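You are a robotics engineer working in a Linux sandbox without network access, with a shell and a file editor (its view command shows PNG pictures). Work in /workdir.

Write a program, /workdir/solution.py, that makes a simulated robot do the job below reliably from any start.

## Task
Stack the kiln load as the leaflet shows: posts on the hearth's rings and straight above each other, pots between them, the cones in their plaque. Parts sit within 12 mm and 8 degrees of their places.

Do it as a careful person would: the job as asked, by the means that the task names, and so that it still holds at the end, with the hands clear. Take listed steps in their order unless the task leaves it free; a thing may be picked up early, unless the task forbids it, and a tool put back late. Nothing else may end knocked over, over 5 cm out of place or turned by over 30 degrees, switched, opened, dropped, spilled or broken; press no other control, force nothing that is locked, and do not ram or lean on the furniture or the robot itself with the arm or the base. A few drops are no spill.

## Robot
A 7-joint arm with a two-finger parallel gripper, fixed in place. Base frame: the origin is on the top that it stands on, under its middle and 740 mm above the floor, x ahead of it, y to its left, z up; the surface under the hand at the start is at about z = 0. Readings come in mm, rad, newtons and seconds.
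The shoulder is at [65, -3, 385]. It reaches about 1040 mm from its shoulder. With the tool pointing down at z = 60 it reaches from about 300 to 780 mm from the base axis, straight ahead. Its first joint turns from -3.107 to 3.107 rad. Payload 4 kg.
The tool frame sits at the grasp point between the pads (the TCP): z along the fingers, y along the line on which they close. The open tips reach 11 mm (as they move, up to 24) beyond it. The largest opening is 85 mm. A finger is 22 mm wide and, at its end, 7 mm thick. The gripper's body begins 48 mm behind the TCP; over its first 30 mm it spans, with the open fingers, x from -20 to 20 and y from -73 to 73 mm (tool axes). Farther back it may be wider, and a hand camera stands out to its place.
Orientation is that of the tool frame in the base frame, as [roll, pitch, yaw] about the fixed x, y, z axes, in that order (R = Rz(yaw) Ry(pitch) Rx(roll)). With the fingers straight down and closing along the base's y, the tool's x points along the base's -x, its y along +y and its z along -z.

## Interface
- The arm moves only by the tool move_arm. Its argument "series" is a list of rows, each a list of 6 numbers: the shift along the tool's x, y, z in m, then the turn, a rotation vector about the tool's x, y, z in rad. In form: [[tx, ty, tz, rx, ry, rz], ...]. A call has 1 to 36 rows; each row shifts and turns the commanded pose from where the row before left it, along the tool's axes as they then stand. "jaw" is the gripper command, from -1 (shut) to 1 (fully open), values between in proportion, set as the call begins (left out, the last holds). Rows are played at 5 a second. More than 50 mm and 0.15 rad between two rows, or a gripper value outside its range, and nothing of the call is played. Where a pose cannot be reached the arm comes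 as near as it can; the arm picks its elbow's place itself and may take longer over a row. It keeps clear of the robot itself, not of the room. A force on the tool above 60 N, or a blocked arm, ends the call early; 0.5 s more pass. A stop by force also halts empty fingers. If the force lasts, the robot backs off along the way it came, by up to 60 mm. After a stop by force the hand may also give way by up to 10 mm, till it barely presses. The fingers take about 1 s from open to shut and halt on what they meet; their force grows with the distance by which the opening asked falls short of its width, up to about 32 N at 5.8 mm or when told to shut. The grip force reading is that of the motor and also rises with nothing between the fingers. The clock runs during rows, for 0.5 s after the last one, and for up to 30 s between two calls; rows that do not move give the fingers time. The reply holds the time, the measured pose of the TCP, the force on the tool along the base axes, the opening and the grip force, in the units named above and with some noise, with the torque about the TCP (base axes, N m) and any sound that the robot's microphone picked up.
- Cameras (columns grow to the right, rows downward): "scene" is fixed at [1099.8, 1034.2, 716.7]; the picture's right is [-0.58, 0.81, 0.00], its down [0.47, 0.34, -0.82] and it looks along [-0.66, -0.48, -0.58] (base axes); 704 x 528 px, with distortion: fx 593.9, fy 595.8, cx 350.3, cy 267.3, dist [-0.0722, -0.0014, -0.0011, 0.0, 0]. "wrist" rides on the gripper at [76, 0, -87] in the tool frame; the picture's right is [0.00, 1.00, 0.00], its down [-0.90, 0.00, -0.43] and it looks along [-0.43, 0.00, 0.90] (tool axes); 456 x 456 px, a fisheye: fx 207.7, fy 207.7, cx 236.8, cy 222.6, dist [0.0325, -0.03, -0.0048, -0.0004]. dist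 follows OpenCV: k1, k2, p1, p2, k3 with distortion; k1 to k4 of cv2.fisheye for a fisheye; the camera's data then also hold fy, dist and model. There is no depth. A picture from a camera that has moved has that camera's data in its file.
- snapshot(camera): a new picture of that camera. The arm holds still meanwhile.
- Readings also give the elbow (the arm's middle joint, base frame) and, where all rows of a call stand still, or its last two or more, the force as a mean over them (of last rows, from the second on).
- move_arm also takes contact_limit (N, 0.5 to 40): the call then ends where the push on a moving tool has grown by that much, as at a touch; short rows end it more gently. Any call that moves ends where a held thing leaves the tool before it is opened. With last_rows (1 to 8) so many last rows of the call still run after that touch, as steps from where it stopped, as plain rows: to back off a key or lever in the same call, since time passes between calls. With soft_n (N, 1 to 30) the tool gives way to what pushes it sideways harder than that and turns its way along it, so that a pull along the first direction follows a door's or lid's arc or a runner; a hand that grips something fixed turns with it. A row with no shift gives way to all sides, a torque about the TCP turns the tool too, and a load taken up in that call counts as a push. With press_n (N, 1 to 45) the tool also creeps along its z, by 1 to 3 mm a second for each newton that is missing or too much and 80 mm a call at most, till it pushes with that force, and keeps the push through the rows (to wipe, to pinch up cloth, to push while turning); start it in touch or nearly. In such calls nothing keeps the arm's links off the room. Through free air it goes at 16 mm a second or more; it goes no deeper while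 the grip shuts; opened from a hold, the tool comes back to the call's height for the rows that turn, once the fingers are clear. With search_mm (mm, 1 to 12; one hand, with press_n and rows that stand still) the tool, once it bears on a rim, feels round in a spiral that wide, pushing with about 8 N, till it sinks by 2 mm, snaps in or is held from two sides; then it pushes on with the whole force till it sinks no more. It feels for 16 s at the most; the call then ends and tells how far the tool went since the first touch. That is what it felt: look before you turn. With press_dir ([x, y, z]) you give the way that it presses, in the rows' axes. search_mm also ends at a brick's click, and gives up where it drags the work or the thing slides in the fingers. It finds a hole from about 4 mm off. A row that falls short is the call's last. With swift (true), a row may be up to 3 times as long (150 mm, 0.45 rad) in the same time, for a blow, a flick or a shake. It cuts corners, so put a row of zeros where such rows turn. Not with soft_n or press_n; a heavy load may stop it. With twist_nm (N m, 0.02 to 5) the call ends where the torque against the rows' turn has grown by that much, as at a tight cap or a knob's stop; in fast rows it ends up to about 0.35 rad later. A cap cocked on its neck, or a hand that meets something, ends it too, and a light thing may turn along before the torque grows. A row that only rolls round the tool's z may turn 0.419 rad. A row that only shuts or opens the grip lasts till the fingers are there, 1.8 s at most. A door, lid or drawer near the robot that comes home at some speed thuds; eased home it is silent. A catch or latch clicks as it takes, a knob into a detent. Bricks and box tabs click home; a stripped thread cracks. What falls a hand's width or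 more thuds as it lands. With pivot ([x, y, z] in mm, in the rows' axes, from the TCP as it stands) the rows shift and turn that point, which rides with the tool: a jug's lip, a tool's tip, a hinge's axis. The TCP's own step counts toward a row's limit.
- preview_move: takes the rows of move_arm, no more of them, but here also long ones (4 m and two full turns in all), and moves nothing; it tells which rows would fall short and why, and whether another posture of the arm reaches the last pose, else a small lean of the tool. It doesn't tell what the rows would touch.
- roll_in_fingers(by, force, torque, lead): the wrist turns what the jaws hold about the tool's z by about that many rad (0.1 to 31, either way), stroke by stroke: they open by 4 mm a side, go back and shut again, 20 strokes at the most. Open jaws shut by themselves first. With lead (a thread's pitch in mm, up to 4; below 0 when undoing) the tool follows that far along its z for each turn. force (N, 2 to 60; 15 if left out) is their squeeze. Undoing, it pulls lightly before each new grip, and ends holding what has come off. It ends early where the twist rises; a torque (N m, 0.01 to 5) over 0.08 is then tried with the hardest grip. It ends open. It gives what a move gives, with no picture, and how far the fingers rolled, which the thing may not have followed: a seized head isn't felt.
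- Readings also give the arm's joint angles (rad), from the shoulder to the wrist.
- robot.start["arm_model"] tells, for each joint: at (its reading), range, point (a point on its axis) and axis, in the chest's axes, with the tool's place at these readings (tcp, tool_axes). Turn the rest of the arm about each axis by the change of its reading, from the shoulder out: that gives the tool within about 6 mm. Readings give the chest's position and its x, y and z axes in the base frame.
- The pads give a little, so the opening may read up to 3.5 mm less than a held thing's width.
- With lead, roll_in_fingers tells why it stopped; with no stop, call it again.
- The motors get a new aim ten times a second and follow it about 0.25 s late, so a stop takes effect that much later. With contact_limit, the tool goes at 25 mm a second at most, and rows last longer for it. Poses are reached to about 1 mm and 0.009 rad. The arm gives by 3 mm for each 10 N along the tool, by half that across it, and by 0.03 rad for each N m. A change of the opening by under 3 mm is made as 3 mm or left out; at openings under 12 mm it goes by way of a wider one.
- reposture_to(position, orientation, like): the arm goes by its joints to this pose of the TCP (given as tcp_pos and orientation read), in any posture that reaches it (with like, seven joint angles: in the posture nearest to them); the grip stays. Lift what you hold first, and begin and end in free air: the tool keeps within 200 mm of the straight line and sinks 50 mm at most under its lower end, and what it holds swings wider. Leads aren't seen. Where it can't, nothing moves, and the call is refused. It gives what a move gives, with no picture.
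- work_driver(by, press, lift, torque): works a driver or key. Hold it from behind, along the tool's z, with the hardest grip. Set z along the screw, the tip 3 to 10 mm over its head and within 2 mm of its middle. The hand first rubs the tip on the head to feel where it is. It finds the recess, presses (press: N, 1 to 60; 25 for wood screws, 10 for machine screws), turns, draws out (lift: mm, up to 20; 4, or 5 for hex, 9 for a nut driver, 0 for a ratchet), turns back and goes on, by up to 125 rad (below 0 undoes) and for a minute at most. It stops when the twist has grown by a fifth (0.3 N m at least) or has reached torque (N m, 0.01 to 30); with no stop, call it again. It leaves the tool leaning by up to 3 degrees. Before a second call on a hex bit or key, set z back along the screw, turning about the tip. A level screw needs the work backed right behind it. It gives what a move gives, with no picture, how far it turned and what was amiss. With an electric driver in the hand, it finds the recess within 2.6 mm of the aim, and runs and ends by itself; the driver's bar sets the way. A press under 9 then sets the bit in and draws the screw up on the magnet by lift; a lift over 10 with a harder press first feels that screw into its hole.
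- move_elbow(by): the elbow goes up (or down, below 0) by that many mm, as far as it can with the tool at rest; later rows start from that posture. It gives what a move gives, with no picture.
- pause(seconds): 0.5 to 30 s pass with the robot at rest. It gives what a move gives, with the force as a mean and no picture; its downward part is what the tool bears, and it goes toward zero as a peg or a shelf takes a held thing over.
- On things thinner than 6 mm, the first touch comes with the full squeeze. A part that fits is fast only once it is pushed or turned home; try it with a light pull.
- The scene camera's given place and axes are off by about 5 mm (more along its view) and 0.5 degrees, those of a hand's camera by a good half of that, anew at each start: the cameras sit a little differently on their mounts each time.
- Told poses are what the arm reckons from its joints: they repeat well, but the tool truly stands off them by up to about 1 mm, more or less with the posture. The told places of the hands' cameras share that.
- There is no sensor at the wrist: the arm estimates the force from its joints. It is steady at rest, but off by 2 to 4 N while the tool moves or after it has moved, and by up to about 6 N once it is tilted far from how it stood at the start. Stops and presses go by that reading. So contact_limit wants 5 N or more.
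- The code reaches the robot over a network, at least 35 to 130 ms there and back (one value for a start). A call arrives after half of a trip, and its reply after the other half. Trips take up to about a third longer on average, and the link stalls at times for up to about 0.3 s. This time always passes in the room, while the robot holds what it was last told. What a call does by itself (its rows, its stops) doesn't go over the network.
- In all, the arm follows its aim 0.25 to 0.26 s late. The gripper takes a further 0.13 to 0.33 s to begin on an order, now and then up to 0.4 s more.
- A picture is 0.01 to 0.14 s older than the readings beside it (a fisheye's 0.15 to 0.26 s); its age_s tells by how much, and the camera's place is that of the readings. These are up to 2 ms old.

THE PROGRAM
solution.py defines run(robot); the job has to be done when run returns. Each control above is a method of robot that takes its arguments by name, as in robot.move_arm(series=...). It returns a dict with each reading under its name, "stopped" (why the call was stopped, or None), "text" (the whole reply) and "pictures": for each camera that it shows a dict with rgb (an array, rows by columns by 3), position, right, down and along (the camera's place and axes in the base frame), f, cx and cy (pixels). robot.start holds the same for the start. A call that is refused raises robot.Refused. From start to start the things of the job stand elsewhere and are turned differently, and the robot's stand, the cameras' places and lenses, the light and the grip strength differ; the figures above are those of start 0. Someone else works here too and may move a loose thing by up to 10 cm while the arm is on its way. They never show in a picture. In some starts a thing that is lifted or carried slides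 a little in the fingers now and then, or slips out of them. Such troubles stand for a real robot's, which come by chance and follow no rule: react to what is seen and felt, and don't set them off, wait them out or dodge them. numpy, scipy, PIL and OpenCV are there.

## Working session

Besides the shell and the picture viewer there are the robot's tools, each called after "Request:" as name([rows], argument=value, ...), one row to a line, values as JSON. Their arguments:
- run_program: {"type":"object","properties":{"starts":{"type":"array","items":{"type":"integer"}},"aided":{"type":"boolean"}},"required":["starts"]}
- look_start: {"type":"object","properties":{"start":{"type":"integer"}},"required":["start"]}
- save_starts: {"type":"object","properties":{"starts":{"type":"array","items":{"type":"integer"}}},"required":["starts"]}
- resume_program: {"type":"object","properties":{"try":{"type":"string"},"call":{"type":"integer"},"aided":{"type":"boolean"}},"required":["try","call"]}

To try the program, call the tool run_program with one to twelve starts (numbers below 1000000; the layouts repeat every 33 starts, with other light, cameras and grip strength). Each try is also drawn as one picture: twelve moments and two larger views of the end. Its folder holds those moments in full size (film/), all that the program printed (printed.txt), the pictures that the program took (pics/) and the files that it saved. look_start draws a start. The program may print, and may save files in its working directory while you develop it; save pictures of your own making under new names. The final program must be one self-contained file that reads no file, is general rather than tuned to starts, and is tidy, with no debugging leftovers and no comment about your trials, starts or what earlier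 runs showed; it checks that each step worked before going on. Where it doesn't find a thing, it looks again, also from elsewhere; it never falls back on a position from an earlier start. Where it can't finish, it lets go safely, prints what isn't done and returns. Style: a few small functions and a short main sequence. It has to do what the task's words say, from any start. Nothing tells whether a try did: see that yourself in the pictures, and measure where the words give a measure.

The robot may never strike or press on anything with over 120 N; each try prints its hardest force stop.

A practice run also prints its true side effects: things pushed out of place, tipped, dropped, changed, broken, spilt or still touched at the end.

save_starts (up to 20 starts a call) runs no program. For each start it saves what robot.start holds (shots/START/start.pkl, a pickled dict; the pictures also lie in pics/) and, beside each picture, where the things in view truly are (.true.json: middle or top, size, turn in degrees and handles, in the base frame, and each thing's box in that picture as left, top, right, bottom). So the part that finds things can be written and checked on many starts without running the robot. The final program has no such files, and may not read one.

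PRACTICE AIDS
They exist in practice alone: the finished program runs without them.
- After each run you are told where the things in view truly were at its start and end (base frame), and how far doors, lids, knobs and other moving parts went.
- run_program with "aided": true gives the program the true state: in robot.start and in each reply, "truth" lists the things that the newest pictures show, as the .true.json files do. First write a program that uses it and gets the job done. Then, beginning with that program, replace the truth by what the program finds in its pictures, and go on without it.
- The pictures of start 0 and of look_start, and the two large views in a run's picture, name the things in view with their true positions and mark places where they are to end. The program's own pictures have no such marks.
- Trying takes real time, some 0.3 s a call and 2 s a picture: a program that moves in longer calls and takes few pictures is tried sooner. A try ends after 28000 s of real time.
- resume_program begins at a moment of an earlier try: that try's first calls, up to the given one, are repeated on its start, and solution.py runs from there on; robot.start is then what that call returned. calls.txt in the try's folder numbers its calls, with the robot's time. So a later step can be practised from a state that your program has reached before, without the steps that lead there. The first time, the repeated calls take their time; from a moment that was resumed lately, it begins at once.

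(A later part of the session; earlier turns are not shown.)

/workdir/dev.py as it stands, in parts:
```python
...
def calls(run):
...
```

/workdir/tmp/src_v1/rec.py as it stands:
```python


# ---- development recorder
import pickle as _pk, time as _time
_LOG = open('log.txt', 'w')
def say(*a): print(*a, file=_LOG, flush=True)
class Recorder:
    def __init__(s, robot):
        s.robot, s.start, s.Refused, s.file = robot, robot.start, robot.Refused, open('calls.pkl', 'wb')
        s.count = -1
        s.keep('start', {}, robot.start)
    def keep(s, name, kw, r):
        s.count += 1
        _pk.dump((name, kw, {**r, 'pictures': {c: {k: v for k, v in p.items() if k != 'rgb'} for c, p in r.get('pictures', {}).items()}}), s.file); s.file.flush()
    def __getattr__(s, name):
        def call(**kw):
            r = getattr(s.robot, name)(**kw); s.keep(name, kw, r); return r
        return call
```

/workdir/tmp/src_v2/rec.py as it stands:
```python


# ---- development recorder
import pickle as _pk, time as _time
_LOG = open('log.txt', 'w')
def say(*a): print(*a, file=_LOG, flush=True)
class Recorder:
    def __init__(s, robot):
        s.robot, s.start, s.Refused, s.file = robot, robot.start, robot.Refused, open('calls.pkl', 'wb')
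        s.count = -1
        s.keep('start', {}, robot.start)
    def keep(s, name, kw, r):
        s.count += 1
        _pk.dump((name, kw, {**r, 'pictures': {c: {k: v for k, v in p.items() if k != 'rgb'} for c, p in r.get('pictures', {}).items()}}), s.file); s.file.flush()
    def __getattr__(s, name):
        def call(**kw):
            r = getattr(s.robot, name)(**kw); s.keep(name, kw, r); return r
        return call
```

Request:
run_program(starts=[1001,125,127,128,129,130,131,112,133,102,103,114])

```text
start 1001: the program ran to its end; ended at 841 s after 429 calls; force stops 0; side effects: none; picture: runs/021_start1001/film.png
truly, at the start (base frame, mm): tall kiln post middle [598.0, 325.0, 42.0], turned -180.0 degrees; sake cup middle [664.0, 295.0, 35.0], turned 170.0 degrees; tall kiln post middle [598.0, 400.0, 42.0], turned -180.0 degrees; sake cup middle [663.0, 407.0, 35.0], turned -180.0 degrees; tall kiln post middle [598.0, 475.0, 42.0], turned -180.0 degrees; sake cup middle [663.0, 489.0, 35.0], turned -180.0 degrees; round kiln shelf middle [800.0, 380.0, 56.0], turned -180.0 degrees; short kiln post middle [302.0, 325.0, 32.0], turned 180.0 degrees; sauce dish middle [223.0, 305.0, 26.0], turned -84.0 degrees; short kiln post middle [302.0, 400.0, 32.0], turned 180.0 degrees; sauce dish middle [237.0, 407.0, 26.0], turned -180.0 degrees; short kiln post middle [302.0, 475.0, 32.0], turned 180.0 degrees; sauce dish middle [189.0, 610.0, 26.0], turned -7.0 degrees; round kiln shelf middle [100.0, 380.0, 56.0], turned -180.0 degrees; bud vase middle [693.0, 595.0, 43.0], turned 88.0 degrees; bud vase middle [818.0, 525.0, 43.0], turned -55.0 degrees
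truly, at the end (base frame, mm): sake cup middle [405.0, 374.0, 71.0], turned -120.0 degrees; tall kiln post middle [393.0, 434.0, 78.0], turned -179.0 degrees; round kiln shelf middle [453.0, 399.0, 112.0], turned 102.0 degrees; short kiln post middle [393.0, 434.0, 136.0], turned 150.0 degrees; sauce dish middle [404.0, 375.0, 130.0], turned -37.0 degrees; round kiln shelf middle [453.0, 399.0, 160.0], turned 21.0 degrees; bud vase middle [494.0, 374.0, 195.0], turned 134.0 degrees; bud vase middle [405.0, 374.0, 195.0], turned 21.0 degrees; cone plaque middle [450.0, 442.0, 172.0], turned 0.0 degrees; yellow witness cone middle [486.0, 446.0, 204.0], turned 179.0 degrees; orange witness cone middle [450.0, 446.0, 204.0], turned 179.0 degrees; purple witness cone middle [414.0, 445.0, 204.0], turned 179.0 degrees; kiln hearth middle [450.0, 400.0, 30.0], turned -180.0 degrees; kiln ware board middle [450.0, 450.0, 26.0], turned 180.0 degrees; kiln leaflet middle [443.0, 128.0, 133.0], turned 177.0 degrees
Looking again: the cup is not where it was.
The kiln load is stacked.

start 125: the program ran to its end; ended at 928 s after 490 calls; force stops 0; side effects: none; picture: runs/021_start125/film.png
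truly, at the start (base frame, mm): tall kiln post middle [585.0, 345.0, 42.0], turned 174.0 degrees; sake cup middle [663.0, 325.0, 35.0], turned -180.0 degrees; tall kiln post middle [592.0, 414.0, 42.0], turned -155.0 degrees; sake cup middle [663.0, 407.0, 35.0], turned -180.0 degrees; tall kiln post middle [598.0, 475.0, 42.0], turned -180.0 degrees; sake cup middle [663.0, 489.0, 35.0], turned -180.0 degrees; round kiln shelf middle [800.0, 380.0, 56.0], turned -180.0 degrees; short kiln post middle [301.0, 338.0, 32.0], turned -39.0 degrees; sauce dish middle [191.0, 286.0, 26.0], turned 140.0 degrees; short kiln post middle [302.0, 400.0, 32.0], turned 180.0 degrees; sauce dish middle [237.0, 407.0, 26.0], turned 180.0 degrees; short kiln post middle [302.0, 475.0, 32.0], turned 180.0 degrees; sauce dish middle [237.0, 489.0, 26.0], turned -180.0 degrees; round kiln shelf middle [100.0, 380.0, 56.0], turned -180.0 degrees; bud vase middle [836.0, 613.0, 43.0], turned -140.0 degrees; bud vase middle [670.0, 590.0, 43.0], turned -141.0 degrees
truly, at the end (base frame, mm): sake cup middle [450.0, 454.0, 71.0], turned -165.0 degrees; sake cup middle [404.0, 374.0, 71.0], turned 120.0 degrees; tall kiln post middle [392.0, 436.0, 78.0], turned -165.0 degrees; round kiln shelf middle [451.0, 402.0, 112.0], turned -163.0 degrees; short kiln post middle [393.0, 436.0, 136.0], turned -68.0 degrees; sauce dish middle [404.0, 375.0, 130.0], turned 165.0 degrees; sauce dish middle [450.0, 454.0, 130.0], turned -150.0 degrees; round kiln shelf middle [449.0, 402.0, 160.0], turned 24.0 degrees; bud vase middle [408.0, 373.0, 195.0], turned 144.0 degrees; bud vase middle [494.0, 375.0, 195.0], turned -140.0 degrees; cone plaque middle [452.0, 445.0, 172.0], turned -179.0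 degrees; yellow witness cone middle [487.0, 450.0, 204.0], turned -178.0 degrees; orange witness cone middle [452.0, 447.0, 204.0], turned 180.0 degrees; purple witness cone middle [416.0, 447.0, 204.0], turned 179.0 degrees; kiln hearth middle [450.0, 400.0, 30.0], turned -180.0 degrees; kiln ware board middle [450.0, 450.0, 26.0], turned -180.0 degrees
Looking again: the arm fell short.
Looking again: the arm fell short.
The kiln load is stacked.

start 127: the program ran to its end; ended at 881 s after 469 calls; force stops 0; side effects: none; picture: runs/021_start127/film.png
truly, at the start (base frame, mm): tall kiln post middle [598.0, 325.0, 42.0], turned -180.0 degrees; sake cup middle [669.0, 308.0, 35.0], turned 110.0 degrees; tall kiln post middle [598.0, 400.0, 42.0], turned -180.0 degrees; sake cup middle [663.0, 407.0, 35.0], turned -180.0 degrees; tall kiln post middle [598.0, 475.0, 42.0], turned -180.0 degrees; sake cup middle [663.0, 489.0, 35.0], turned -180.0 degrees; round kiln shelf middle [800.0, 380.0, 56.0], turned -180.0 degrees; short kiln post middle [302.0, 325.0, 32.0], turned 180.0 degrees; sauce dish middle [237.0, 325.0, 26.0], turned -180.0 degrees; short kiln post middle [302.0, 400.0, 32.0], turned 180.0 degrees; sauce dish middle [220.0, 417.0, 26.0], turned -111.0 degrees; short kiln post middle [285.0, 494.0, 32.0], turned -125.0 degrees; sauce dish middle [162.0, 598.0, 26.0], turned -177.0 degrees; round kiln shelf middle [100.0, 380.0, 56.0], turned -180.0 degrees; bud vase middle [435.0, 613.0, 43.0], turned 6.0 degrees; bud vase middle [662.0, 581.0, 43.0], turned 4.0 degrees
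truly, at the end (base frame, mm): sake cup middle [450.0, 455.0, 71.0], turned 121.0 degrees; tall kiln post middle [507.0, 435.0, 78.0], turned -180.0 degrees; sake cup middle [404.0, 375.0, 71.0], turned 120.0 degrees; tall kiln post middle [392.0, 435.0, 78.0], turned -165.0 degrees; round kiln shelf middle [450.0, 401.0, 112.0], turned 107.0 degrees; short kiln post middle [393.0, 436.0, 136.0], turned 162.0 degrees; sauce dish middle [404.0, 376.0, 130.0], turned 124.0 degrees; short kiln post middle [508.0, 435.0, 136.0], turned 165.0 degrees; round kiln shelf middle [448.0, 403.0, 160.0], turned 24.0 degrees; bud vase middle [494.0, 374.0, 195.0], turned -9.0 degrees; bud vase middle [405.0, 375.0, 195.0], turned 49.0 degrees; cone plaque middle [450.0, 445.0, 172.0], turned 180.0 degrees; yellow witness cone middle [484.0, 449.0, 204.0], turned -180.0 degrees; orange witness cone middle [450.0, 449.0, 204.0], turned -180.0 degrees; purple witness cone middle [417.0, 444.0, 204.0], turned 60.0 degrees; kiln hearth middle [450.0, 400.0, 30.0], turned -180.0 degrees
Looking again: the plaque is not where it was.
Looking again: the yellow cone is not where it was put.
The kiln load is stacked.

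start 128: the program ran to its end; ended at 1051 s after 557 calls; force stops 0; side effects: none; picture: runs/021_start128/film.png
truly, at the start (base frame, mm): tall kiln post middle [598.0, 225.0, 42.0], turned -180.0 degrees; sake cup middle [663.0, 225.0, 35.0], turned 180.0 degrees; tall kiln post middle [598.0, 300.0, 42.0], turned -180.0 degrees; sake cup middle [662.0, 291.0, 35.0], turned -11.0 degrees; tall kiln post middle [598.0, 375.0, 42.0], turned -180.0 degrees; sake cup middle [663.0, 389.0, 35.0], turned -180.0 degrees; round kiln shelf middle [800.0, 280.0, 56.0], turned -180.0 degrees; short kiln post middle [302.0, 225.0, 32.0], turned 180.0 degrees; sauce dish middle [213.0, 203.0, 26.0], turned 156.0 degrees; short kiln post middle [302.0, 300.0, 32.0], turned 180.0 degrees; sauce dish middle [214.0, 309.0, 26.0], turned -22.0 degrees; short kiln post middle [302.0, 375.0, 32.0], turned -180.0 degrees; sauce dish middle [237.0, 389.0, 26.0], turned -180.0 degrees; round kiln shelf middle [100.0, 280.0, 56.0], turned -180.0 degrees; bud vase middle [838.0, 450.0, 43.0], turned 84.0 degrees; bud vase middle [696.0, 513.0, 43.0], turned 138.0 degrees
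truly, at the end (base frame, mm): tall kiln post middle [508.0, 335.0, 78.0], turned -165.0 degrees; tall kiln post middle [450.0, 234.0, 78.0], turned -180.0 degrees; sake cup middle [496.0, 274.0, 71.0], turned 150.0 degrees; round kiln shelf middle [451.0, 302.0, 112.0], turned -159.0 degrees; short kiln post middle [509.0, 335.0, 136.0], turned 150.0 degrees; round kiln shelf middle [449.0, 301.0, 160.0], turned 14.0 degrees; bud vase middle [406.0, 274.0, 195.0], turned 158.0 degrees; bud vase middle [495.0, 273.0, 195.0], turned 153.0 degrees; cone plaque middle [451.0, 345.0, 172.0], turned 0.0 degrees; yellow witness cone middle [65.0, 443.0, 42.0], turned -180.0 degrees; orange witness cone middle [175.0, 443.0, 42.0], turned -180.0 degrees; purple witness cone middle [133.0, 461.0, 42.0], turned 141.0 degrees; kiln leaflet middle [479.0, 38.0, 133.0], turned -175.0 degrees; kiln hearth middle [450.0, 300.0, 30.0], turned 180.0 degrees; kiln ware board middle [450.0, 350.0, 26.0], turned -180.0 degrees; orange t-shirt middle [1032.0, 136.0, 32.0], its own corners (two of the hem, then the upper outer ends) [[1111.0, 141.0, 1.0], [1039.0, 131.0, 1.0], [982.0, 234.0, 1.0], [1087.0, 59.0, 1.0]], the middle of its top edge [948.0, 158.0, 5.0], 21% lying open
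Looking again: the vase is not where it was put.
Looking again: the plaque is not where it was put.
Looking again: no plaque was found that can be brought to its place.
Looking again: no plaque was found that can be brought to its place.
Looking again: no plaque was found that can be brought to its place.
Looking again: no plaque was found that can be brought to its place.
Not in place: plaque, yellow cone, orange cone, purple cone.

start 129: the program ran to its end; ended at 829 s after 440 calls; force stops 0; side effects: none; picture: runs/021_start129/film.png
truly, at the start (base frame, mm): tall kiln post middle [598.0, 325.0, 42.0], turned 180.0 degrees; sake cup middle [663.0, 325.0, 35.0], turned 180.0 degrees; tall kiln post middle [598.0, 400.0, 42.0], turned 180.0 degrees; sake cup middle [663.0, 407.0, 35.0], turned 180.0 degrees; tall kiln post middle [598.0, 475.0, 42.0], turned 180.0 degrees; sake cup middle [663.0, 489.0, 35.0], turned 180.0 degrees; round kiln shelf middle [800.0, 380.0, 56.0], turned 180.0 degrees; short kiln post middle [302.0, 325.0, 32.0], turned 180.0 degrees; sauce dish middle [185.0, 274.0, 21.0], turned -10.0 degrees; short kiln post middle [302.0, 400.0, 32.0], turned 180.0 degrees; sauce dish middle [237.0, 407.0, 26.0], turned 180.0 degrees; short kiln post middle [287.0, 493.0, 32.0], turned 71.0 degrees; sauce dish middle [393.0, 600.0, 26.0], turned 109.0 degrees; round kiln shelf middle [100.0, 380.0, 56.0], turned 180.0 degrees; bud vase middle [751.0, 597.0, 43.0], turned 89.0 degrees; bud vase middle [825.0, 540.0, 43.0], turned 180.0 degrees
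truly, at the end (base frame, mm): sake cup middle [404.0, 374.0, 71.0], turned 120.0 degrees; tall kiln post middle [393.0, 433.0, 78.0], turned -180.0 degrees; round kiln shelf middle [448.0, 401.0, 112.0], turned -163.0 degrees; short kiln post middle [393.0, 435.0, 136.0], turned 150.0 degrees; sauce dish middle [405.0, 374.0, 130.0], turned 150.0 degrees; round kiln shelf middle [450.0, 399.0, 160.0], turned 24.0 degrees; bud vase middle [493.0, 375.0, 195.0], turned 149.0 degrees; bud vase middle [404.0, 374.0, 195.0], turned -97.0 degrees; cone plaque middle [451.0, 443.0, 172.0], turned 180.0 degrees; yellow witness cone middle [486.0, 446.0, 204.0], turned 180.0 degrees; orange witness cone middle [450.0, 445.0, 204.0], turned -180.0 degrees; purple witness cone middle [415.0, 445.0, 204.0], turned -180.0 degrees; kiln hearth middle [450.0, 400.0, 30.0], turned -180.0 degrees; kiln ware board middle [450.0, 450.0, 26.0], turned -180.0 degrees; kiln leaflet middle [501.0, 157.0, 133.0], turned 176.0 degrees
Looking again: stopped in row 5: the held thing left the tool; the commanded pose is now the measured one.
The kiln load is stacked.

start 130: the program ran to its end; ended at 49 s after 7 calls; force stops 0; side effects: none; picture: runs/021_start130/film.png
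truly, at the start (base frame, mm): tall kiln post middle [548.0, 275.0, 42.0], turned -180.0 degrees; sake cup middle [673.0, 200.0, 23.0], turned -89.0 degrees; tall kiln post middle [548.0, 350.0, 42.0], turned -180.0 degrees; sake cup middle [613.0, 357.0, 35.0], turned -180.0 degrees; tall kiln post middle [542.0, 407.0, 42.0], turned 81.0 degrees; sake cup middle [613.0, 439.0, 35.0], turned -180.0 degrees; round kiln shelf middle [750.0, 330.0, 56.0], turned -180.0 degrees; short kiln post middle [252.0, 275.0, 32.0], turned 180.0 degrees; sauce dish middle [187.0, 275.0, 26.0], turned -180.0 degrees; short kiln post middle [252.0, 350.0, 32.0], turned 180.0 degrees; sauce dish middle [397.0, 525.0, 26.0], turned -104.0 degrees; short kiln post middle [252.0, 425.0, 32.0], turned -180.0 degrees; sauce dish middle [181.0, 348.0, 26.0], turned 141.0 degrees; round kiln shelf middle [50.0, 330.0, 56.0], turned -180.0 degrees; bud vase middle [757.0, 547.0, 43.0], turned 117.0 degrees; bud vase middle [629.0, 508.0, 43.0], turned 168.0 degrees
truly, at the end (base frame, mm): tall kiln post middle [548.0, 275.0, 42.0], turned -180.0 degrees; sake cup middle [673.0, 200.0, 23.0], turned -89.0 degrees; tall kiln post middle [548.0, 350.0, 42.0], turned -180.0 degrees; sake cup middle [613.0, 357.0, 35.0], turned -180.0 degrees; tall kiln post middle [542.0, 407.0, 42.0], turned 81.0 degrees; sake cup middle [613.0, 439.0, 35.0], turned -180.0 degrees; round kiln shelf middle [750.0, 330.0, 56.0], turned -180.0 degrees; short kiln post middle [252.0, 275.0, 32.0], turned 180.0 degrees; sauce dish middle [187.0, 275.0, 26.0], turned -180.0 degrees; short kiln post middle [252.0, 350.0, 32.0], turned 180.0 degrees; sauce dish middle [397.0, 525.0, 26.0], turned -104.0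 degrees; short kiln post middle [252.0, 425.0, 32.0], turned -180.0 degrees; sauce dish middle [181.0, 348.0, 26.0], turned 141.0 degrees; round kiln shelf middle [50.0, 330.0, 56.0], turned -180.0 degrees; bud vase middle [757.0, 547.0, 43.0], turned 117.0 degrees; bud vase middle [629.0, 508.0, 43.0], turned 168.0 degrees
Looking again: no tall post was found that can be brought to its place.
Looking again: no tall post was found that can be brought to its place.
Looking again: no tall post was found that can be brought to its place.
Looking again: no tall post was found that can be brought to its place.
Looking again: no tall post was found that can be brought to its place.
Not in place: tall post, tall post, tall post, cup, cup, cup, shelf, short post, short post, short post, dish, dish, dish, shelf, vase, vase, plaque, yellow cone, orange cone, purple cone.

start 131: the program ran to its end; ended at 49 s after 7 calls; force stops 0; side effects: none; picture: runs/021_start131/film.png
truly, at the start (base frame, mm): tall kiln post middle [598.0, 225.0, 42.0], turned -180.0 degrees; sake cup middle [663.0, 225.0, 35.0], turned -180.0 degrees; tall kiln post middle [598.0, 300.0, 42.0], turned -180.0 degrees; sake cup middle [654.0, 291.0, 35.0], turned 75.0 degrees; tall kiln post middle [598.0, 375.0, 42.0], turned -180.0 degrees; sake cup middle [663.0, 389.0, 35.0], turned -180.0 degrees; round kiln shelf middle [800.0, 280.0, 56.0], turned -180.0 degrees; short kiln post middle [302.0, 225.0, 32.0], turned -180.0 degrees; sauce dish middle [237.0, 225.0, 26.0], turned -180.0 degrees; short kiln post middle [302.0, 300.0, 32.0], turned 180.0 degrees; sauce dish middle [219.0, 334.0, 26.0], turned 89.0 degrees; short kiln post middle [302.0, 375.0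, 32.0], turned -180.0 degrees; sauce dish middle [404.0, 528.0, 20.0], turned 28.0 degrees; round kiln shelf middle [100.0, 280.0, 56.0], turned -180.0 degrees; bud vase middle [542.0, 497.0, 43.0], turned 54.0 degrees; bud vase middle [825.0, 440.0, 43.0], turned -180.0 degrees
truly, at the end (base frame, mm): tall kiln post middle [598.0, 225.0, 42.0], turned -180.0 degrees; sake cup middle [663.0, 225.0, 35.0], turned -180.0 degrees; tall kiln post middle [598.0, 300.0, 42.0], turned -180.0 degrees; sake cup middle [654.0, 291.0, 35.0], turned 75.0 degrees; tall kiln post middle [598.0, 375.0, 42.0], turned -180.0 degrees; sake cup middle [663.0, 389.0, 35.0], turned -180.0 degrees; round kiln shelf middle [800.0, 280.0, 56.0], turned -180.0 degrees; short kiln post middle [302.0, 225.0, 32.0], turned -180.0 degrees; sauce dish middle [237.0, 225.0, 26.0], turned -180.0 degrees; short kiln post middle [302.0, 300.0, 32.0], turned 180.0 degrees; sauce dish middle [219.0, 334.0, 26.0], turned 89.0 degrees; short kiln post middle [302.0, 375.0, 32.0], turned -180.0 degrees; sauce dish middle [404.0, 528.0, 20.0], turned 28.0 degrees; round kiln shelf middle [100.0, 280.0, 56.0], turned -180.0 degrees; bud vase middle [542.0, 497.0, 43.0], turned 54.0 degrees; bud vase middle [825.0, 440.0, 43.0], turned -180.0 degrees
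Looking again: no tall post was found that can be brought to its place.
Looking again: no tall post was found that can be brought to its place.
Looking again: no tall post was found that can be brought to its place.
Looking again: no tall post was found that can be brought to its place.
Looking again: no tall post was found that can be brought to its place.
Not in place: tall post, tall post, tall post, cup, cup, cup, shelf, short post, short post, short post, dish, dish, dish, shelf, vase, vase, plaque, yellow cone, orange cone, purple cone.

start 112: the program ran to its end; ended at 48 s after 7 calls; force stops 0; side effects: none; picture: runs/021_start112/film.png
truly, at the start (base frame, mm): tall kiln post middle [548.0, 325.0, 42.0], turned -180.0 degrees; sake cup middle [613.0, 325.0, 35.0], turned 180.0 degrees; tall kiln post middle [536.0, 391.0, 42.0], turned -62.0 degrees; sake cup middle [621.0, 411.0, 35.0], turned -102.0 degrees; tall kiln post middle [548.0, 475.0, 42.0], turned -180.0 degrees; sake cup middle [616.0, 518.0, 35.0], turned -87.0 degrees; round kiln shelf middle [750.0, 380.0, 56.0], turned -180.0 degrees; short kiln post middle [242.0, 344.0, 32.0], turned 97.0 degrees; sauce dish middle [170.0, 318.0, 26.0], turned 42.0 degrees; short kiln post middle [252.0, 400.0, 32.0], turned 180.0 degrees; sauce dish middle [187.0, 407.0, 26.0], turned -180.0 degrees; short kiln post middle [252.0, 475.0, 32.0], turned 180.0 degrees; sauce dish middle [187.0, 489.0, 26.0], turned -180.0 degrees; round kiln shelf middle [50.0, 380.0, 56.0], turned -180.0 degrees; bud vase middle [606.0, 583.0, 43.0], turned 164.0 degrees; bud vase middle [756.0, 609.0, 43.0], turned -95.0 degrees
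truly, at the end (base frame, mm): tall kiln post middle [548.0, 325.0, 42.0], turned -180.0 degrees; sake cup middle [613.0, 325.0, 35.0], turned 180.0 degrees; tall kiln post middle [536.0, 391.0, 42.0], turned -62.0 degrees; sake cup middle [621.0, 411.0, 35.0], turned -102.0 degrees; tall kiln post middle [548.0, 475.0, 42.0], turned -180.0 degrees; sake cup middle [616.0, 518.0, 35.0], turned -87.0 degrees; round kiln shelf middle [750.0, 380.0, 56.0], turned -180.0 degrees; short kiln post middle [242.0, 344.0, 32.0], turned 97.0 degrees; sauce dish middle [170.0, 318.0, 26.0], turned 42.0 degrees; short kiln post middle [252.0, 400.0, 32.0], turned 180.0 degrees; sauce dish middle [187.0, 407.0, 26.0], turned -180.0 degrees; short kiln post middle [252.0, 475.0, 32.0], turned 180.0 degrees; sauce dish middle [187.0, 489.0, 26.0], turned -180.0 degrees; round kiln shelf middle [50.0, 380.0, 56.0], turned -180.0 degrees; bud vase middle [606.0, 583.0, 43.0], turned 164.0 degrees; bud vase middle [756.0, 609.0, 43.0], turned -95.0 degrees
Looking again: no tall post was found that can be brought to its place.
Looking again: no tall post was found that can be brought to its place.
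Looking again: no tall post was found that can be brought to its place.
Looking again: no tall post was found that can be brought to its place.
Looking again: no tall post was found that can be brought to its place.
Not in place: tall post, tall post, tall post, cup, cup, cup, shelf, short post, short post, short post, dish, dish, dish, shelf, vase, vase, plaque, yellow cone, orange cone, purple cone.

start 133: the program ran to its end; ended at 749 s after 409 calls; force stops 0; side effects: none; picture: runs/021_start133/film.png
truly, at the start (base frame, mm): tall kiln post middle [594.0, 312.0, 42.0], turned 73.0 degrees; sake cup middle [661.0, 310.0, 35.0], turned -93.0 degrees; tall kiln post middle [598.0, 400.0, 42.0], turned -180.0 degrees; sake cup middle [663.0, 407.0, 35.0], turned -180.0 degrees; tall kiln post middle [598.0, 475.0, 42.0], turned -180.0 degrees; sake cup middle [663.0, 489.0, 35.0], turned -180.0 degrees; round kiln shelf middle [800.0, 380.0, 56.0], turned -180.0 degrees; short kiln post middle [302.0, 325.0, 32.0], turned 180.0 degrees; sauce dish middle [208.0, 320.0, 26.0], turned -154.0 degrees; short kiln post middle [302.0, 400.0, 32.0], turned 180.0 degrees; sauce dish middle [127.0, 626.0, 21.0], turned -171.0 degrees; short kiln post middle [285.0, 462.0, 32.0], turned -149.0 degrees; sauce dish middle [415.0, 595.0, 26.0], turned 0.0 degrees; round kiln shelf middle [100.0, 380.0, 56.0], turned -180.0 degrees; bud vase middle [643.0, 583.0, 43.0], turned 62.0 degrees; bud vase middle [718.0, 603.0, 43.0], turned -32.0 degrees
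truly, at the end (base frame, mm): sake cup middle [450.0, 453.0, 71.0], turned -78.0 degrees; tall kiln post middle [508.0, 434.0, 78.0], turned -180.0 degrees; sake cup middle [405.0, 374.0, 71.0], turned 120.0 degrees; tall kiln post middle [393.0, 434.0, 78.0], turned -177.0 degrees; sake cup middle [496.0, 375.0, 71.0], turned 180.0 degrees; round kiln shelf middle [450.0, 401.0, 112.0], turned 102.0 degrees; short kiln post middle [393.0, 435.0, 136.0], turned 165.0 degrees; short kiln post middle [508.0, 435.0, 136.0], turned 165.0 degrees; sauce dish middle [404.0, 375.0, 130.0], turned -151.0 degrees; round kiln shelf middle [451.0, 401.0, 160.0], turned 24.0 degrees; bud vase middle [495.0, 373.0, 195.0], turned 47.0 degrees; bud vase middle [405.0, 374.0, 195.0], turned 28.0 degrees; cone plaque middle [448.0, 444.0, 172.0], turned 180.0 degrees; yellow witness cone middle [483.0, 448.0, 204.0], turned 180.0 degrees; orange witness cone middle [448.0, 449.0, 204.0], turned -180.0 degrees; purple witness cone middle [411.0, 444.0, 204.0], turned -60.0 degrees
The kiln load is stacked.

start 102: the program ran to its end; ended at 49 s after 7 calls; force stops 0; side effects: none; picture: runs/021_start102/film.png
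truly, at the start (base frame, mm): tall kiln post middle [498.0, 325.0, 42.0], turned -180.0 degrees; sake cup middle [563.0, 325.0, 35.0], turned 180.0 degrees; tall kiln post middle [498.0, 400.0, 42.0], turned -180.0 degrees; sake cup middle [567.0, 468.0, 35.0], turned -13.0 degrees; tall kiln post middle [498.0, 475.0, 42.0], turned -180.0 degrees; sake cup middle [628.0, 250.0, 23.0], turned 175.0 degrees; round kiln shelf middle [700.0, 380.0, 56.0], turned -180.0 degrees; short kiln post middle [202.0, 325.0, 32.0], turned 180.0 degrees; sauce dish middle [111.0, 326.0, 26.0], turned 93.0 degrees; short kiln post middle [202.0, 400.0, 32.0], turned 180.0 degrees; sauce dish middle [137.0, 407.0, 26.0], turned -180.0 degrees; short kiln post middle [202.0, 475.0, 32.0], turned -180.0 degrees; sauce dish middle [282.0, 590.0, 26.0], turned -83.0 degrees; round kiln shelf middle [0.0, 380.0, 56.0], turned -180.0 degrees; bud vase middle [569.0, 600.0, 43.0], turned -134.0 degrees; bud vase middle [725.0, 561.0, 43.0], turned -36.0 degrees
truly, at the end (base frame, mm): tall kiln post middle [498.0, 325.0, 42.0], turned -180.0 degrees; sake cup middle [563.0, 325.0, 35.0], turned 180.0 degrees; tall kiln post middle [498.0, 400.0, 42.0], turned -180.0 degrees; sake cup middle [567.0, 468.0, 35.0], turned -13.0 degrees; tall kiln post middle [498.0, 475.0, 42.0], turned -180.0 degrees; sake cup middle [628.0, 250.0, 23.0], turned 175.0 degrees; round kiln shelf middle [700.0, 380.0, 56.0], turned -180.0 degrees; short kiln post middle [202.0, 325.0, 32.0], turned 180.0 degrees; sauce dish middle [111.0, 326.0, 26.0], turned 93.0 degrees; short kiln post middle [202.0, 400.0, 32.0], turned 180.0 degrees; sauce dish middle [137.0, 407.0, 26.0], turned -180.0 degrees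; short kiln post middle [202.0, 475.0, 32.0], turned -180.0 degrees; sauce dish middle [282.0, 590.0, 26.0], turned -83.0 degrees; round kiln shelf middle [0.0, 380.0, 56.0], turned -180.0 degrees; bud vase middle [569.0, 600.0, 43.0], turned -134.0 degrees; bud vase middle [725.0, 561.0, 43.0], turned -36.0 degrees
Looking again: no tall post was found that can be brought to its place.
Looking again: no tall post was found that can be brought to its place.
Looking again: no tall post was found that can be brought to its place.
Looking again: no tall post was found that can be brought to its place.
Looking again: no tall post was found that can be brought to its place.
Not in place: tall post, tall post, tall post, cup, cup, cup, shelf, short post, short post, short post, dish, dish, dish, shelf, vase, vase, plaque, yellow cone, orange cone, purple cone.

start 103: the program ran to its end; ended at 805 s after 427 calls; force stops 0; side effects: none; picture: runs/021_start103/film.png
truly, at the start (base frame, mm): tall kiln post middle [591.0, 242.0, 42.0], turned 73.0 degrees; sake cup middle [663.0, 225.0, 35.0], turned -180.0 degrees; tall kiln post middle [608.0, 289.0, 42.0], turned 164.0 degrees; sake cup middle [663.0, 307.0, 35.0], turned -180.0 degrees; tall kiln post middle [604.0, 366.0, 42.0], turned -178.0 degrees; sake cup middle [663.0, 389.0, 35.0], turned -180.0 degrees; round kiln shelf middle [800.0, 280.0, 56.0], turned -180.0 degrees; short kiln post middle [302.0, 225.0, 32.0], turned 180.0 degrees; sauce dish middle [228.0, 194.0, 26.0], turned 81.0 degrees; short kiln post middle [302.0, 300.0, 32.0], turned 180.0 degrees; sauce dish middle [237.0, 307.0, 26.0], turned -180.0 degrees; short kiln post middle [302.0, 375.0, 32.0],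 turned -180.0 degrees; sauce dish middle [378.0, 487.0, 26.0], turned 94.0 degrees; round kiln shelf middle [100.0, 280.0, 56.0], turned -180.0 degrees; bud vase middle [635.0, 497.0, 43.0], turned 140.0 degrees; bud vase middle [806.0, 423.0, 43.0], turned -52.0 degrees
truly, at the end (base frame, mm): tall kiln post middle [508.0, 334.0, 78.0], turned 88.0 degrees; sake cup middle [403.0, 274.0, 71.0], turned -165.0 degrees; tall kiln post middle [393.0, 334.0, 78.0], turned 179.0 degrees; round kiln shelf middle [449.0, 301.0, 112.0], turned -162.0 degrees; short kiln post middle [393.0, 334.0, 136.0], turned 165.0 degrees; short kiln post middle [508.0, 335.0, 136.0], turned 174.0 degrees; round kiln shelf middle [449.0, 304.0, 160.0], turned 17.0 degrees; bud vase middle [495.0, 273.0, 195.0], turned 124.0 degrees; bud vase middle [405.0, 273.0, 195.0], turned 38.0 degrees; cone plaque middle [450.0, 344.0, 172.0], turned 180.0 degrees; yellow witness cone middle [486.0, 346.0, 204.0], turned 180.0 degrees; orange witness cone middle [450.0, 346.0, 204.0], turned 180.0 degrees; purple witness cone middle [414.0, 346.0, 204.0], turned -179.0 degrees; kiln hearth middle [450.0, 300.0, 30.0], turned -180.0 degrees; kiln ware board middle [450.0, 350.0, 26.0], turned -180.0 degrees; kiln leaflet middle [495.0, 37.0, 133.0], turned -173.0 degrees
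Looking again: the short post is not where it was.
The kiln load is stacked.

start 114: the program ran to its end; ended at 51 s after 8 calls; force stops 0; side effects: none; picture: runs/021_start114/film.png
truly, at the start (base frame, mm): tall kiln post middle [582.0, -264.0, 42.0], turned 135.0 degrees; sake cup middle [618.0, -309.0, 35.0], turned 17.0 degrees; tall kiln post middle [635.0, -210.0, 42.0], turned 135.0 degrees; sake cup middle [686.0, -251.0, 35.0], turned 135.0 degrees; tall kiln post middle [702.0, -144.0, 42.0], turned -96.0 degrees; sake cup middle [744.0, -193.0, 35.0], turned 135.0 degrees; round kiln shelf middle [764.0, -367.0, 56.0], turned 135.0 degrees; short kiln post middle [373.0, -54.0, 32.0], turned 135.0 degrees; sauce dish middle [374.0, 43.0, 26.0], turned 12.0 degrees; short kiln post middle [426.0, -1.0, 32.0], turned 135.0 degrees; sauce dish middle [389.0, 306.0, 26.0], turned 135.0 degrees; short kiln post middle [479.0, 52.0, 32.0], turned 135.0 degrees; sauce dish middle [443.0, 108.0, 26.0], turned 135.0 degrees; round kiln shelf middle [269.0, 127.0, 56.0], turned 135.0 degrees; bud vase middle [810.0, -121.0, 43.0], turned 37.0 degrees; bud vase middle [897.0, -232.0, 43.0], turned 42.0 degrees
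truly, at the end (base frame, mm): tall kiln post middle [582.0, -264.0, 42.0], turned 135.0 degrees; sake cup middle [618.0, -309.0, 35.0], turned 17.0 degrees; tall kiln post middle [635.0, -210.0, 42.0], turned 135.0 degrees; sake cup middle [686.0, -251.0, 35.0], turned 135.0 degrees; tall kiln post middle [702.0, -144.0, 42.0], turned -96.0 degrees; sake cup middle [744.0, -193.0, 35.0], turned 135.0 degrees; round kiln shelf middle [764.0, -367.0, 56.0], turned 135.0 degrees; short kiln post middle [373.0, -54.0, 32.0], turned 135.0 degrees; sauce dish middle [374.0, 43.0, 26.0], turned 12.0 degrees; short kiln post middle [426.0, -1.0, 32.0], turned 135.0 degrees; sauce dish middle [389.0, 306.0, 26.0], turned 135.0 degrees; short kiln post middle [479.0, 52.0, 32.0], turned 135.0 degrees; sauce dish middle [443.0, 108.0, 26.0], turned 135.0 degrees; round kiln shelf middle [269.0, 127.0, 56.0], turned 135.0 degrees; bud vase middle [810.0, -121.0, 43.0], turned 37.0 degrees; bud vase middle [897.0, -232.0, 43.0], turned 42.0 degrees
Looking again: no tall post was found that can be brought to its place.
Looking again: no tall post was found that can be brought to its place.
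Looking again: no tall post was found that can be brought to its place.
Looking again: no tall post was found that can be brought to its place.
Looking again: no tall post was found that can be brought to its place.
Not in place: tall post, tall post, tall post, cup, cup, cup, shelf, short post, short post, short post, dish, dish, dish, shelf, vase, vase, plaque, yellow cone, orange cone, purple cone.
```

```bash
cd /workdir; ls runs | tail -15; python - <<'EOF'
from dev import *
for s in (130,131,112,102,114):
    cs=calls(f'021_start{s}')
    print(s)
    for n,kw,r in cs: print('  ',n,r.get('tcp_pos'),r.get('orientation'),r.get('joint angles'),r['stopped'] if 'stopped' in r else '')
EOF
grep -v guess runs/021_start130/log.txt | head -40 | cut -c1-200
```

```text
019_start124
019_start125
019_start126
021_start1001
021_start102
021_start103
021_start112
021_start114
021_start125
021_start127
021_start128
021_start129
021_start130
021_start131
021_start133
130
   start [486.8, 225.0, 328.8] [-3.142, -0.001, 3.14] [0.14, 0.539, -0.552, 1.475, 0.29, 1.21, 2.41] None
   move_arm [486.7, 224.6, 420.5] [-3.142, 0.0, 3.14] [0.14, 0.478, -0.576, 1.265, 0.255, 1.47, 2.45] None
   reposture_to [486.8, 225.2, 419.8] [-3.138, 0.0, 0.431] [0.473, 0.417, -0.01, 1.281, 0.002, 1.442, -0.052] None
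   move_arm [486.3, 224.7, 505.2] [-3.138, 0.0, 0.431] [0.475, 0.419, -0.01, 1.007, 0.002, 1.716, -0.052] None
   move_arm [486.7, 224.4, 589.0] [-3.138, 0.0, 0.431] [0.478, 0.504, -0.003, 0.586, -0.002, 2.051, -0.051] None
   move_arm [486.7, 224.5, 590.0] [-3.138, 0.0, 0.431] [0.478, 0.506, -0.003, 0.579, -0.002, 2.056, -0.051] None
   move_arm [485.2, 224.7, 594.0] [-3.138, -0.014, 0.433] [0.506, 0.494, 0.068, 0.586, -0.042, 2.049, -0.033] None
   move_arm [485.2, 223.5, 597.2] [3.14, -0.019, 0.431] [0.483, 0.49, 0.002, 0.581, 0.002, 2.051, -0.049] None
131
   start [344.0, 305.7, 361.7] [3.14, 0.0, -3.141] [0.759, 0.304, -0.079, 1.644, 0.024, 1.194, 2.299] None
   move_arm [343.6, 305.2, 420.2] [3.14, 0.002, -3.141] [0.75, 0.262, -0.089, 1.506, 0.023, 1.372, 2.3] None
   reposture_to [344.1, 306.0, 419.4] [-3.14, 0.001, 0.728] [0.833, 0.264, 0.021, 1.506, -0.007, 1.374, -0.084] None
   move_arm [343.6, 305.8, 505.4] [-3.14, 0.001, 0.728] [0.829, 0.25, 0.016, 1.25, -0.005, 1.644, -0.086] None
   move_arm [344.2, 305.5, 589.4] [-3.14, 0.001, 0.728] [0.826, 0.298, 0.014, 0.908, -0.007, 1.937, -0.086] None
   move_arm [343.9, 305.0, 619.6] [-3.14, 0.0, 0.728] [0.826, 0.335, 0.016, 0.75, -0.009, 2.056, -0.086] None
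   move_arm [343.6, 305.0, 621.4] [3.138, -0.007, 0.728] [0.831, 0.332, 0.016, 0.747, 0.0, 2.056, -0.087] None
   move_arm [343.2, 304.6, 623.0] [-3.14, -0.013, 0.727] [0.826, 0.326, 0.016, 0.749, -0.007, 2.053, -0.087] None
112
   start [353.3, 398.8, 328.9] [3.141, -0.002, 3.138] [0.866, 0.508, -0.106, 1.44, 0.054, 1.199, 2.159] None
   move_arm [352.8, 398.7, 420.0] [3.141, -0.002, 3.138] [0.857, 0.454, -0.127, 1.229, 0.054, 1.463, 2.161] None
   reposture_to [353.0, 399.0, 419.8] [-3.141, 0.0, 0.845] [0.941, 0.449, 0.01, 1.232, -0.005, 1.461, -0.086] None
   move_arm [353.1, 398.6, 505.4] [-3.141, 0.0, 0.845] [0.937, 0.454, 0.009, 0.949, -0.003, 1.737, -0.087] None
   move_arm [353.1, 398.4, 582.8] [-3.142, -0.003, 0.845] [0.937, 0.536, 0.01, 0.552, -0.007, 2.051, -0.086] None
   move_arm [352.7, 398.5, 585.2] [-3.14, -0.003, 0.845] [0.937, 0.539, 0.01, 0.538, -0.007, 2.061, -0.086] None
   move_arm [351.7, 397.1, 587.1] [-3.14, -0.016, 0.845] [0.937, 0.522, 0.01, 0.562, -0.007, 2.042, -0.087] None
   move_arm [351.7, 397.1, 590.1] [-3.14, -0.016, 0.845] [0.937, 0.529, 0.01, 0.539, -0.007, 2.058, -0.087] None
102
   start [412.3, 305.7, 293.4] [-3.141, 0.0, 3.142] [0.595, 0.487, -0.175, 1.606, 0.093, 1.056, 2.346] None
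   move_arm [411.9, 305.3, 419.8] [-3.141, 0.0, 3.142] [0.578, 0.387, -0.206, 1.337, 0.079, 1.424, 2.361] None
   reposture_to [412.4, 305.2, 419.8] [-3.138, 0.002, 0.644] [0.723, 0.379, 0.023, 1.34, -0.012, 1.424, -0.058] None
   move_arm [412.4, 305.2, 505.1] [-3.138, 0.0, 0.644] [0.721, 0.375, 0.019, 1.073, -0.01, 1.693, -0.059] None
   move_arm [412.2, 305.0, 589.8] [-3.138, 0.002, 0.644] [0.717, 0.449, 0.023, 0.679, -0.014, 2.016, -0.061] None
   move_arm [411.1, 304.7, 602.8] [-3.141, -0.014, 0.637] [0.723, 0.45, 0.024, 0.627, -0.012, 2.049, -0.068] None
   move_arm [411.4, 304.7, 604.3] [-3.141, -0.014, 0.637] [0.723, 0.456, 0.024, 0.614, -0.012, 2.059, -0.068] None
   move_arm [410.2, 304.4, 606.4] [3.14, -0.023, 0.637] [0.724, 0.445, 0.024, 0.623, -0.009, 2.051, -0.07] None
114
   start [496.4, -181.9, 368.9] [3.14, 0.002, -3.14] [0.066, 0.476, 0.733, 1.463, -0.323, 1.325, -2.452] None
   move_arm [496.1, -182.2, 420.0] [3.141, 0.002, -3.14] [0.065, 0.445, 0.747, 1.339, -0.3, 1.47, -2.478] None
   reposture_to [489.3, -181.9, 412.7] [3.11, 0.007, -1.754] [-0.147, 0.414, 0.405, 1.335, -0.157, 1.456, -1.21] None
   reposture_to [495.9, -182.1, 419.9] [3.14, 0.003, -0.354] [-0.372, 0.394, 0.04, 1.314, -0.014, 1.436, 0.056] None
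   move_arm [495.7, -182.0, 504.6] [3.14, 0.003, -0.356] [-0.37, 0.394, 0.047, 1.047, -0.017, 1.705, 0.056] None
   move_arm [496.3, -181.8, 589.2] [3.14, 0.003, -0.354] [-0.374, 0.473, 0.058, 0.637, -0.028, 2.035, 0.058] None
   move_arm [495.7, -181.6, 596.1] [3.14, -0.005, -0.355] [-0.394, 0.475, 0.005, 0.611, -0.002, 2.051, 0.044] None
   move_arm [495.9, -181.6, 597.9] [3.14, -0.005, -0.355] [-0.394, 0.478, 0.005, 0.599, -0.002, 2.059, 0.044] None
   move_arm [494.6, -180.8, 599.8] [3.14, -0.014, -0.355] [-0.394, 0.468, 0.005, 0.609, -0.002, 2.051, 0.044] None
   board [-0.04  0.14  0.08  0.03  0.73  0.02] 0.9107742397387183
   found shelf [744.86 328.35  56.  ] 0 0.88
   found cup [612.44 354.93  35.  ] 0 0.94
   found cup [611.09 436.58  35.  ] 0 0.93
   found cup [666.95 200.59  23.  ] 0 0.93
   found dish [191.06 272.3   26.  ] 0 0.96
   found dish [185.07 344.34  26.  ] 0 0.95
   found dish [396.27 517.56  26.  ] 0 0.91
   found vase [624.9  503.08  43.  ] 0 0.82
   found vase [759.18 545.59  33.29] 93 0.87
   found plaque [237.28 509.62  20.  ] 0 0.75
   found tall post [546.96 273.46  42.  ] 0 0.88
   found tall post [546.92 347.35  42.  ] 0 0.87
   found tall post [540.77 403.43  42.  ] 0 0.84
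   found short post [254.53 272.72  32.  ] 0 0.94
   found short post [254.47 346.82  32.  ] 0 0.93
   found short post [254.14 420.88  32.  ] 0 0.92
hearth [400.52 346.18  12.  ] 0.10339455335589803 camera [ 0.02 -1.14  3.04] [-1.7  -5.22 -2.32] [-0.02 -0.04]
   found shelf [743.88 328.06  56.  ] 0 0.87
   found cup [611.89 354.48  35.  ] 0 0.94
   found cup [666.59 200.28  23.  ] 0 0.93
   found cup [610.55 435.68  35.  ] 0 0.93
   found dish [191.21 271.99  26.  ] 0 0.96
   found dish [185.34 343.85  26.  ] 0 0.94
   found dish [396.19 516.86  26.  ] 0 0.91
   found vase [624.26 502.13  43.  ] 0 0.82
   found vase [758.12 541.98  33.47] 96 0.84
   found plaque [237.47 508.72  20.  ] 0 0.75
   found tall post [546.55 273.14  42.  ] 0 0.88
   found tall post [546.54 346.86  42.  ] 0 0.88
   found tall post [540.45 402.73  42.  ] 0 0.83
   found short post [254.64 272.41  32.  ] 0 0.94
   found short post [254.62 346.36  32.  ] 0 0.93
   found short post [254.45 420.22  32.  ] 0 0.92
   found shelf [743.88 328.06  56.  ] 0 0.87
   found cup [611.89 354.48  35.  ] 0 0.94
   found cup [666.59 200.28  23.  ] 0 0.93
   found cup [610.55 435.68  35.  ] 0 0.93
   found dish [191.21 271.99  26.  ] 0 0.96
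   found dish [185.34 343.85  26.  ] 0 0.94
```

```bash
cd /workdir; python tmp/stats.py 021 | grep -v "no tall post" | cut -c1-150; diff <(cat src/[a-z]_*.py src/rec.py) solution.py && echo same
```

```text
021_start1001 TROUBLE the cup is not where it was 96
021_start103 TROUBLE the short post is not where it was 176
021_start125 TROUBLE the arm fell short 319
021_start125 TROUBLE the arm fell short 357
021_start127 TROUBLE the plaque is not where it was 354
021_start127 TROUBLE the yellow cone is not where it was put 407
021_start128 TROUBLE the vase is not where it was put 335
021_start128 TROUBLE the plaque is not where it was put 388
021_start128 TROUBLE no plaque was found that can be brought to its place 421
021_start128 TROUBLE no plaque was found that can be brought to its place 455
021_start128 TROUBLE no plaque was found that can be brought to its place 489
021_start128 TROUBLE no plaque was found that can be brought to its place 523
021_start129 TROUBLE stopped in row 5: the held thing left the tool; the commanded pose is now the measured one 298
cup hover 22 q [0.   0.93] 1001 0.97 shift [11.4  1.4  1.3] 1001 0.7
cup near 21 q [0.89 0.94] 128 0.96 shift [0.9 0.8 0.6] 128 0.3
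cup placed 21 q [0.91 0.93] 128 0.96 shift [2.1 1.7 1.4] 1001 1.0
dish hover 21 q [0.94 0.94] 127 0.95 shift [2.1 1.6 1.4] 1001 0.9
dish near 21 q [0.9 0.9] 133 0.94 shift [1.7 1.3 0.5] 133 0.3
dish placed 21 q [0.95 0.95] 128 0.96 shift [2.4 2.1 1.9] 133 0.9
orange cone hover 6 q [0.74 0.78] 127 0.8 shift [1.1 0.9 0.8] 133 0.6
orange cone near 6 q [0.78 0.8 ] 127 0.83 shift [0.6 0.6 0.5] 129 0.5
orange cone placed 6 q [0.7  0.71] 133 0.72 shift [2.3 1.2 1. ] 133 0.7
plaque hover 8 q [0.88 0.91] 129 0.93 shift [1.6 1.  1. ] 125 0.9
plaque near 8 q [0.   0.89] 127 0.92 shift [0.7 0.5 0.4] 127 0.1
plaque placed 7 q [0.44 0.76] 128 0.84 shift [1.9 1.8 1.5] 128 0.9
purple cone hover 6 q [0.79 0.8 ] 127 0.81 shift [1.8 1.7 1. ] 133 0.7
purple cone near 6 q [0.8  0.82] 125 0.83 shift [0.9 0.7 0.6] 125 0.4
purple cone placed 6 q [0.68 0.71] 1001 0.74 shift [1.8 1.3 0.9] 133 0.7
shelf hover 14 q [0.66 0.66] 103 0.83 shift [2.8 2.2 1.9] 1001 1.5
shelf placed 16 q [0.8  0.89] 129 0.91 shift [7.  6.3 3.8] 128 1.6
short post hover 22 q [0.76 0.77] 128 0.86 shift [1.3 1.2 1.1] 127 0.6
short post near 22 q [0.04 0.66] 103 0.85 shift [1.3 0.6 0.6] 103 0.4
short post placed 21 q [0.66 0.82] 129 0.89 shift [2. 2. 2.] 1001 1.1
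tall post hover 21 q [0.88 0.9 ] 133 0.91 shift [1.3 1.3 1.2] 128 0.9
tall post near 21 q [0.82 0.83] 127 0.88 shift [0.5 0.4 0.4] 127 0.3
tall post placed 21 q [0.67 0.71] 127 0.79 shift [1.9 1.8 1.3] 1001 0.8
vase hover 17 q [0.52 0.68] 128 0.95 shift [2.9 2.  1.6] 125 0.8
vase near 17 q [0.68 0.78] 127 0.95 shift [1.3 0.9 0.8] 129 0.4
vase placed 14 q [0.4  0.94] 128 0.96 shift [1.7 1.5 1.5] 129 0.9
yellow cone hover 6 q [0.78 0.78] 127 0.79 shift [1.9 1.5 1.4] 125 0.9
yellow cone near 6 q [0.8  0.81] 1001 0.82 shift [1.1 0.8 0.7] 1001 0.4
yellow cone placed 6 q [0.25 0.6 ] 127 0.69 shift [2.6 1.5 1.5] 133 1.3
cup 21 touch [0.34 0.74 0.98 1.08 1.28] 021_start129 grip [46.1 46.8 47.6 47.6]
dish 21 touch [0.28 0.72 1.05 1.08 1.55] 021_start129 grip [48.  48.1 49.3 49.7]
orange cone 6 touch [0.  0.4 0.4 0.5 0.6] 021_start129 grip [17.1 17.1 17.2 17.7]
plaque 7 touch [0.01 0.61 0.71 0.71 1.01] 021_start125 grip [33.9 33.9 34.  34.1]
purple cone 9 touch [0.1 0.5 6.1 6.4 6.5] 021_start125 grip [17.1 17.1 17.2 17.7]
shelf 16 touch [-4.74 -4.24 -4.04 -3.84 -3.74] 021_start127 grip [ 7.9   8.05 19.65 21.2 ]
short post 21 touch [-0.18  0.42  0.82  0.92  3.12] 021_start129 grip [25.5 25.5 25.5 26.1]
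tall post 21 touch [-0.22  0.72  2.42  2.48 14.52] 021_start129 grip [25.5 25.5 25.5 26.1]
vase 14 touch [-0.12  0.25  0.59  0.72  1.22] 021_start129 grip [25.2 25.2 25.9 26.1]
yellow cone 7 touch [-0.1  1.   1.9  2.   7.4] 021_start133 grip [17.1 17.1 17.2 17.7]
same
```

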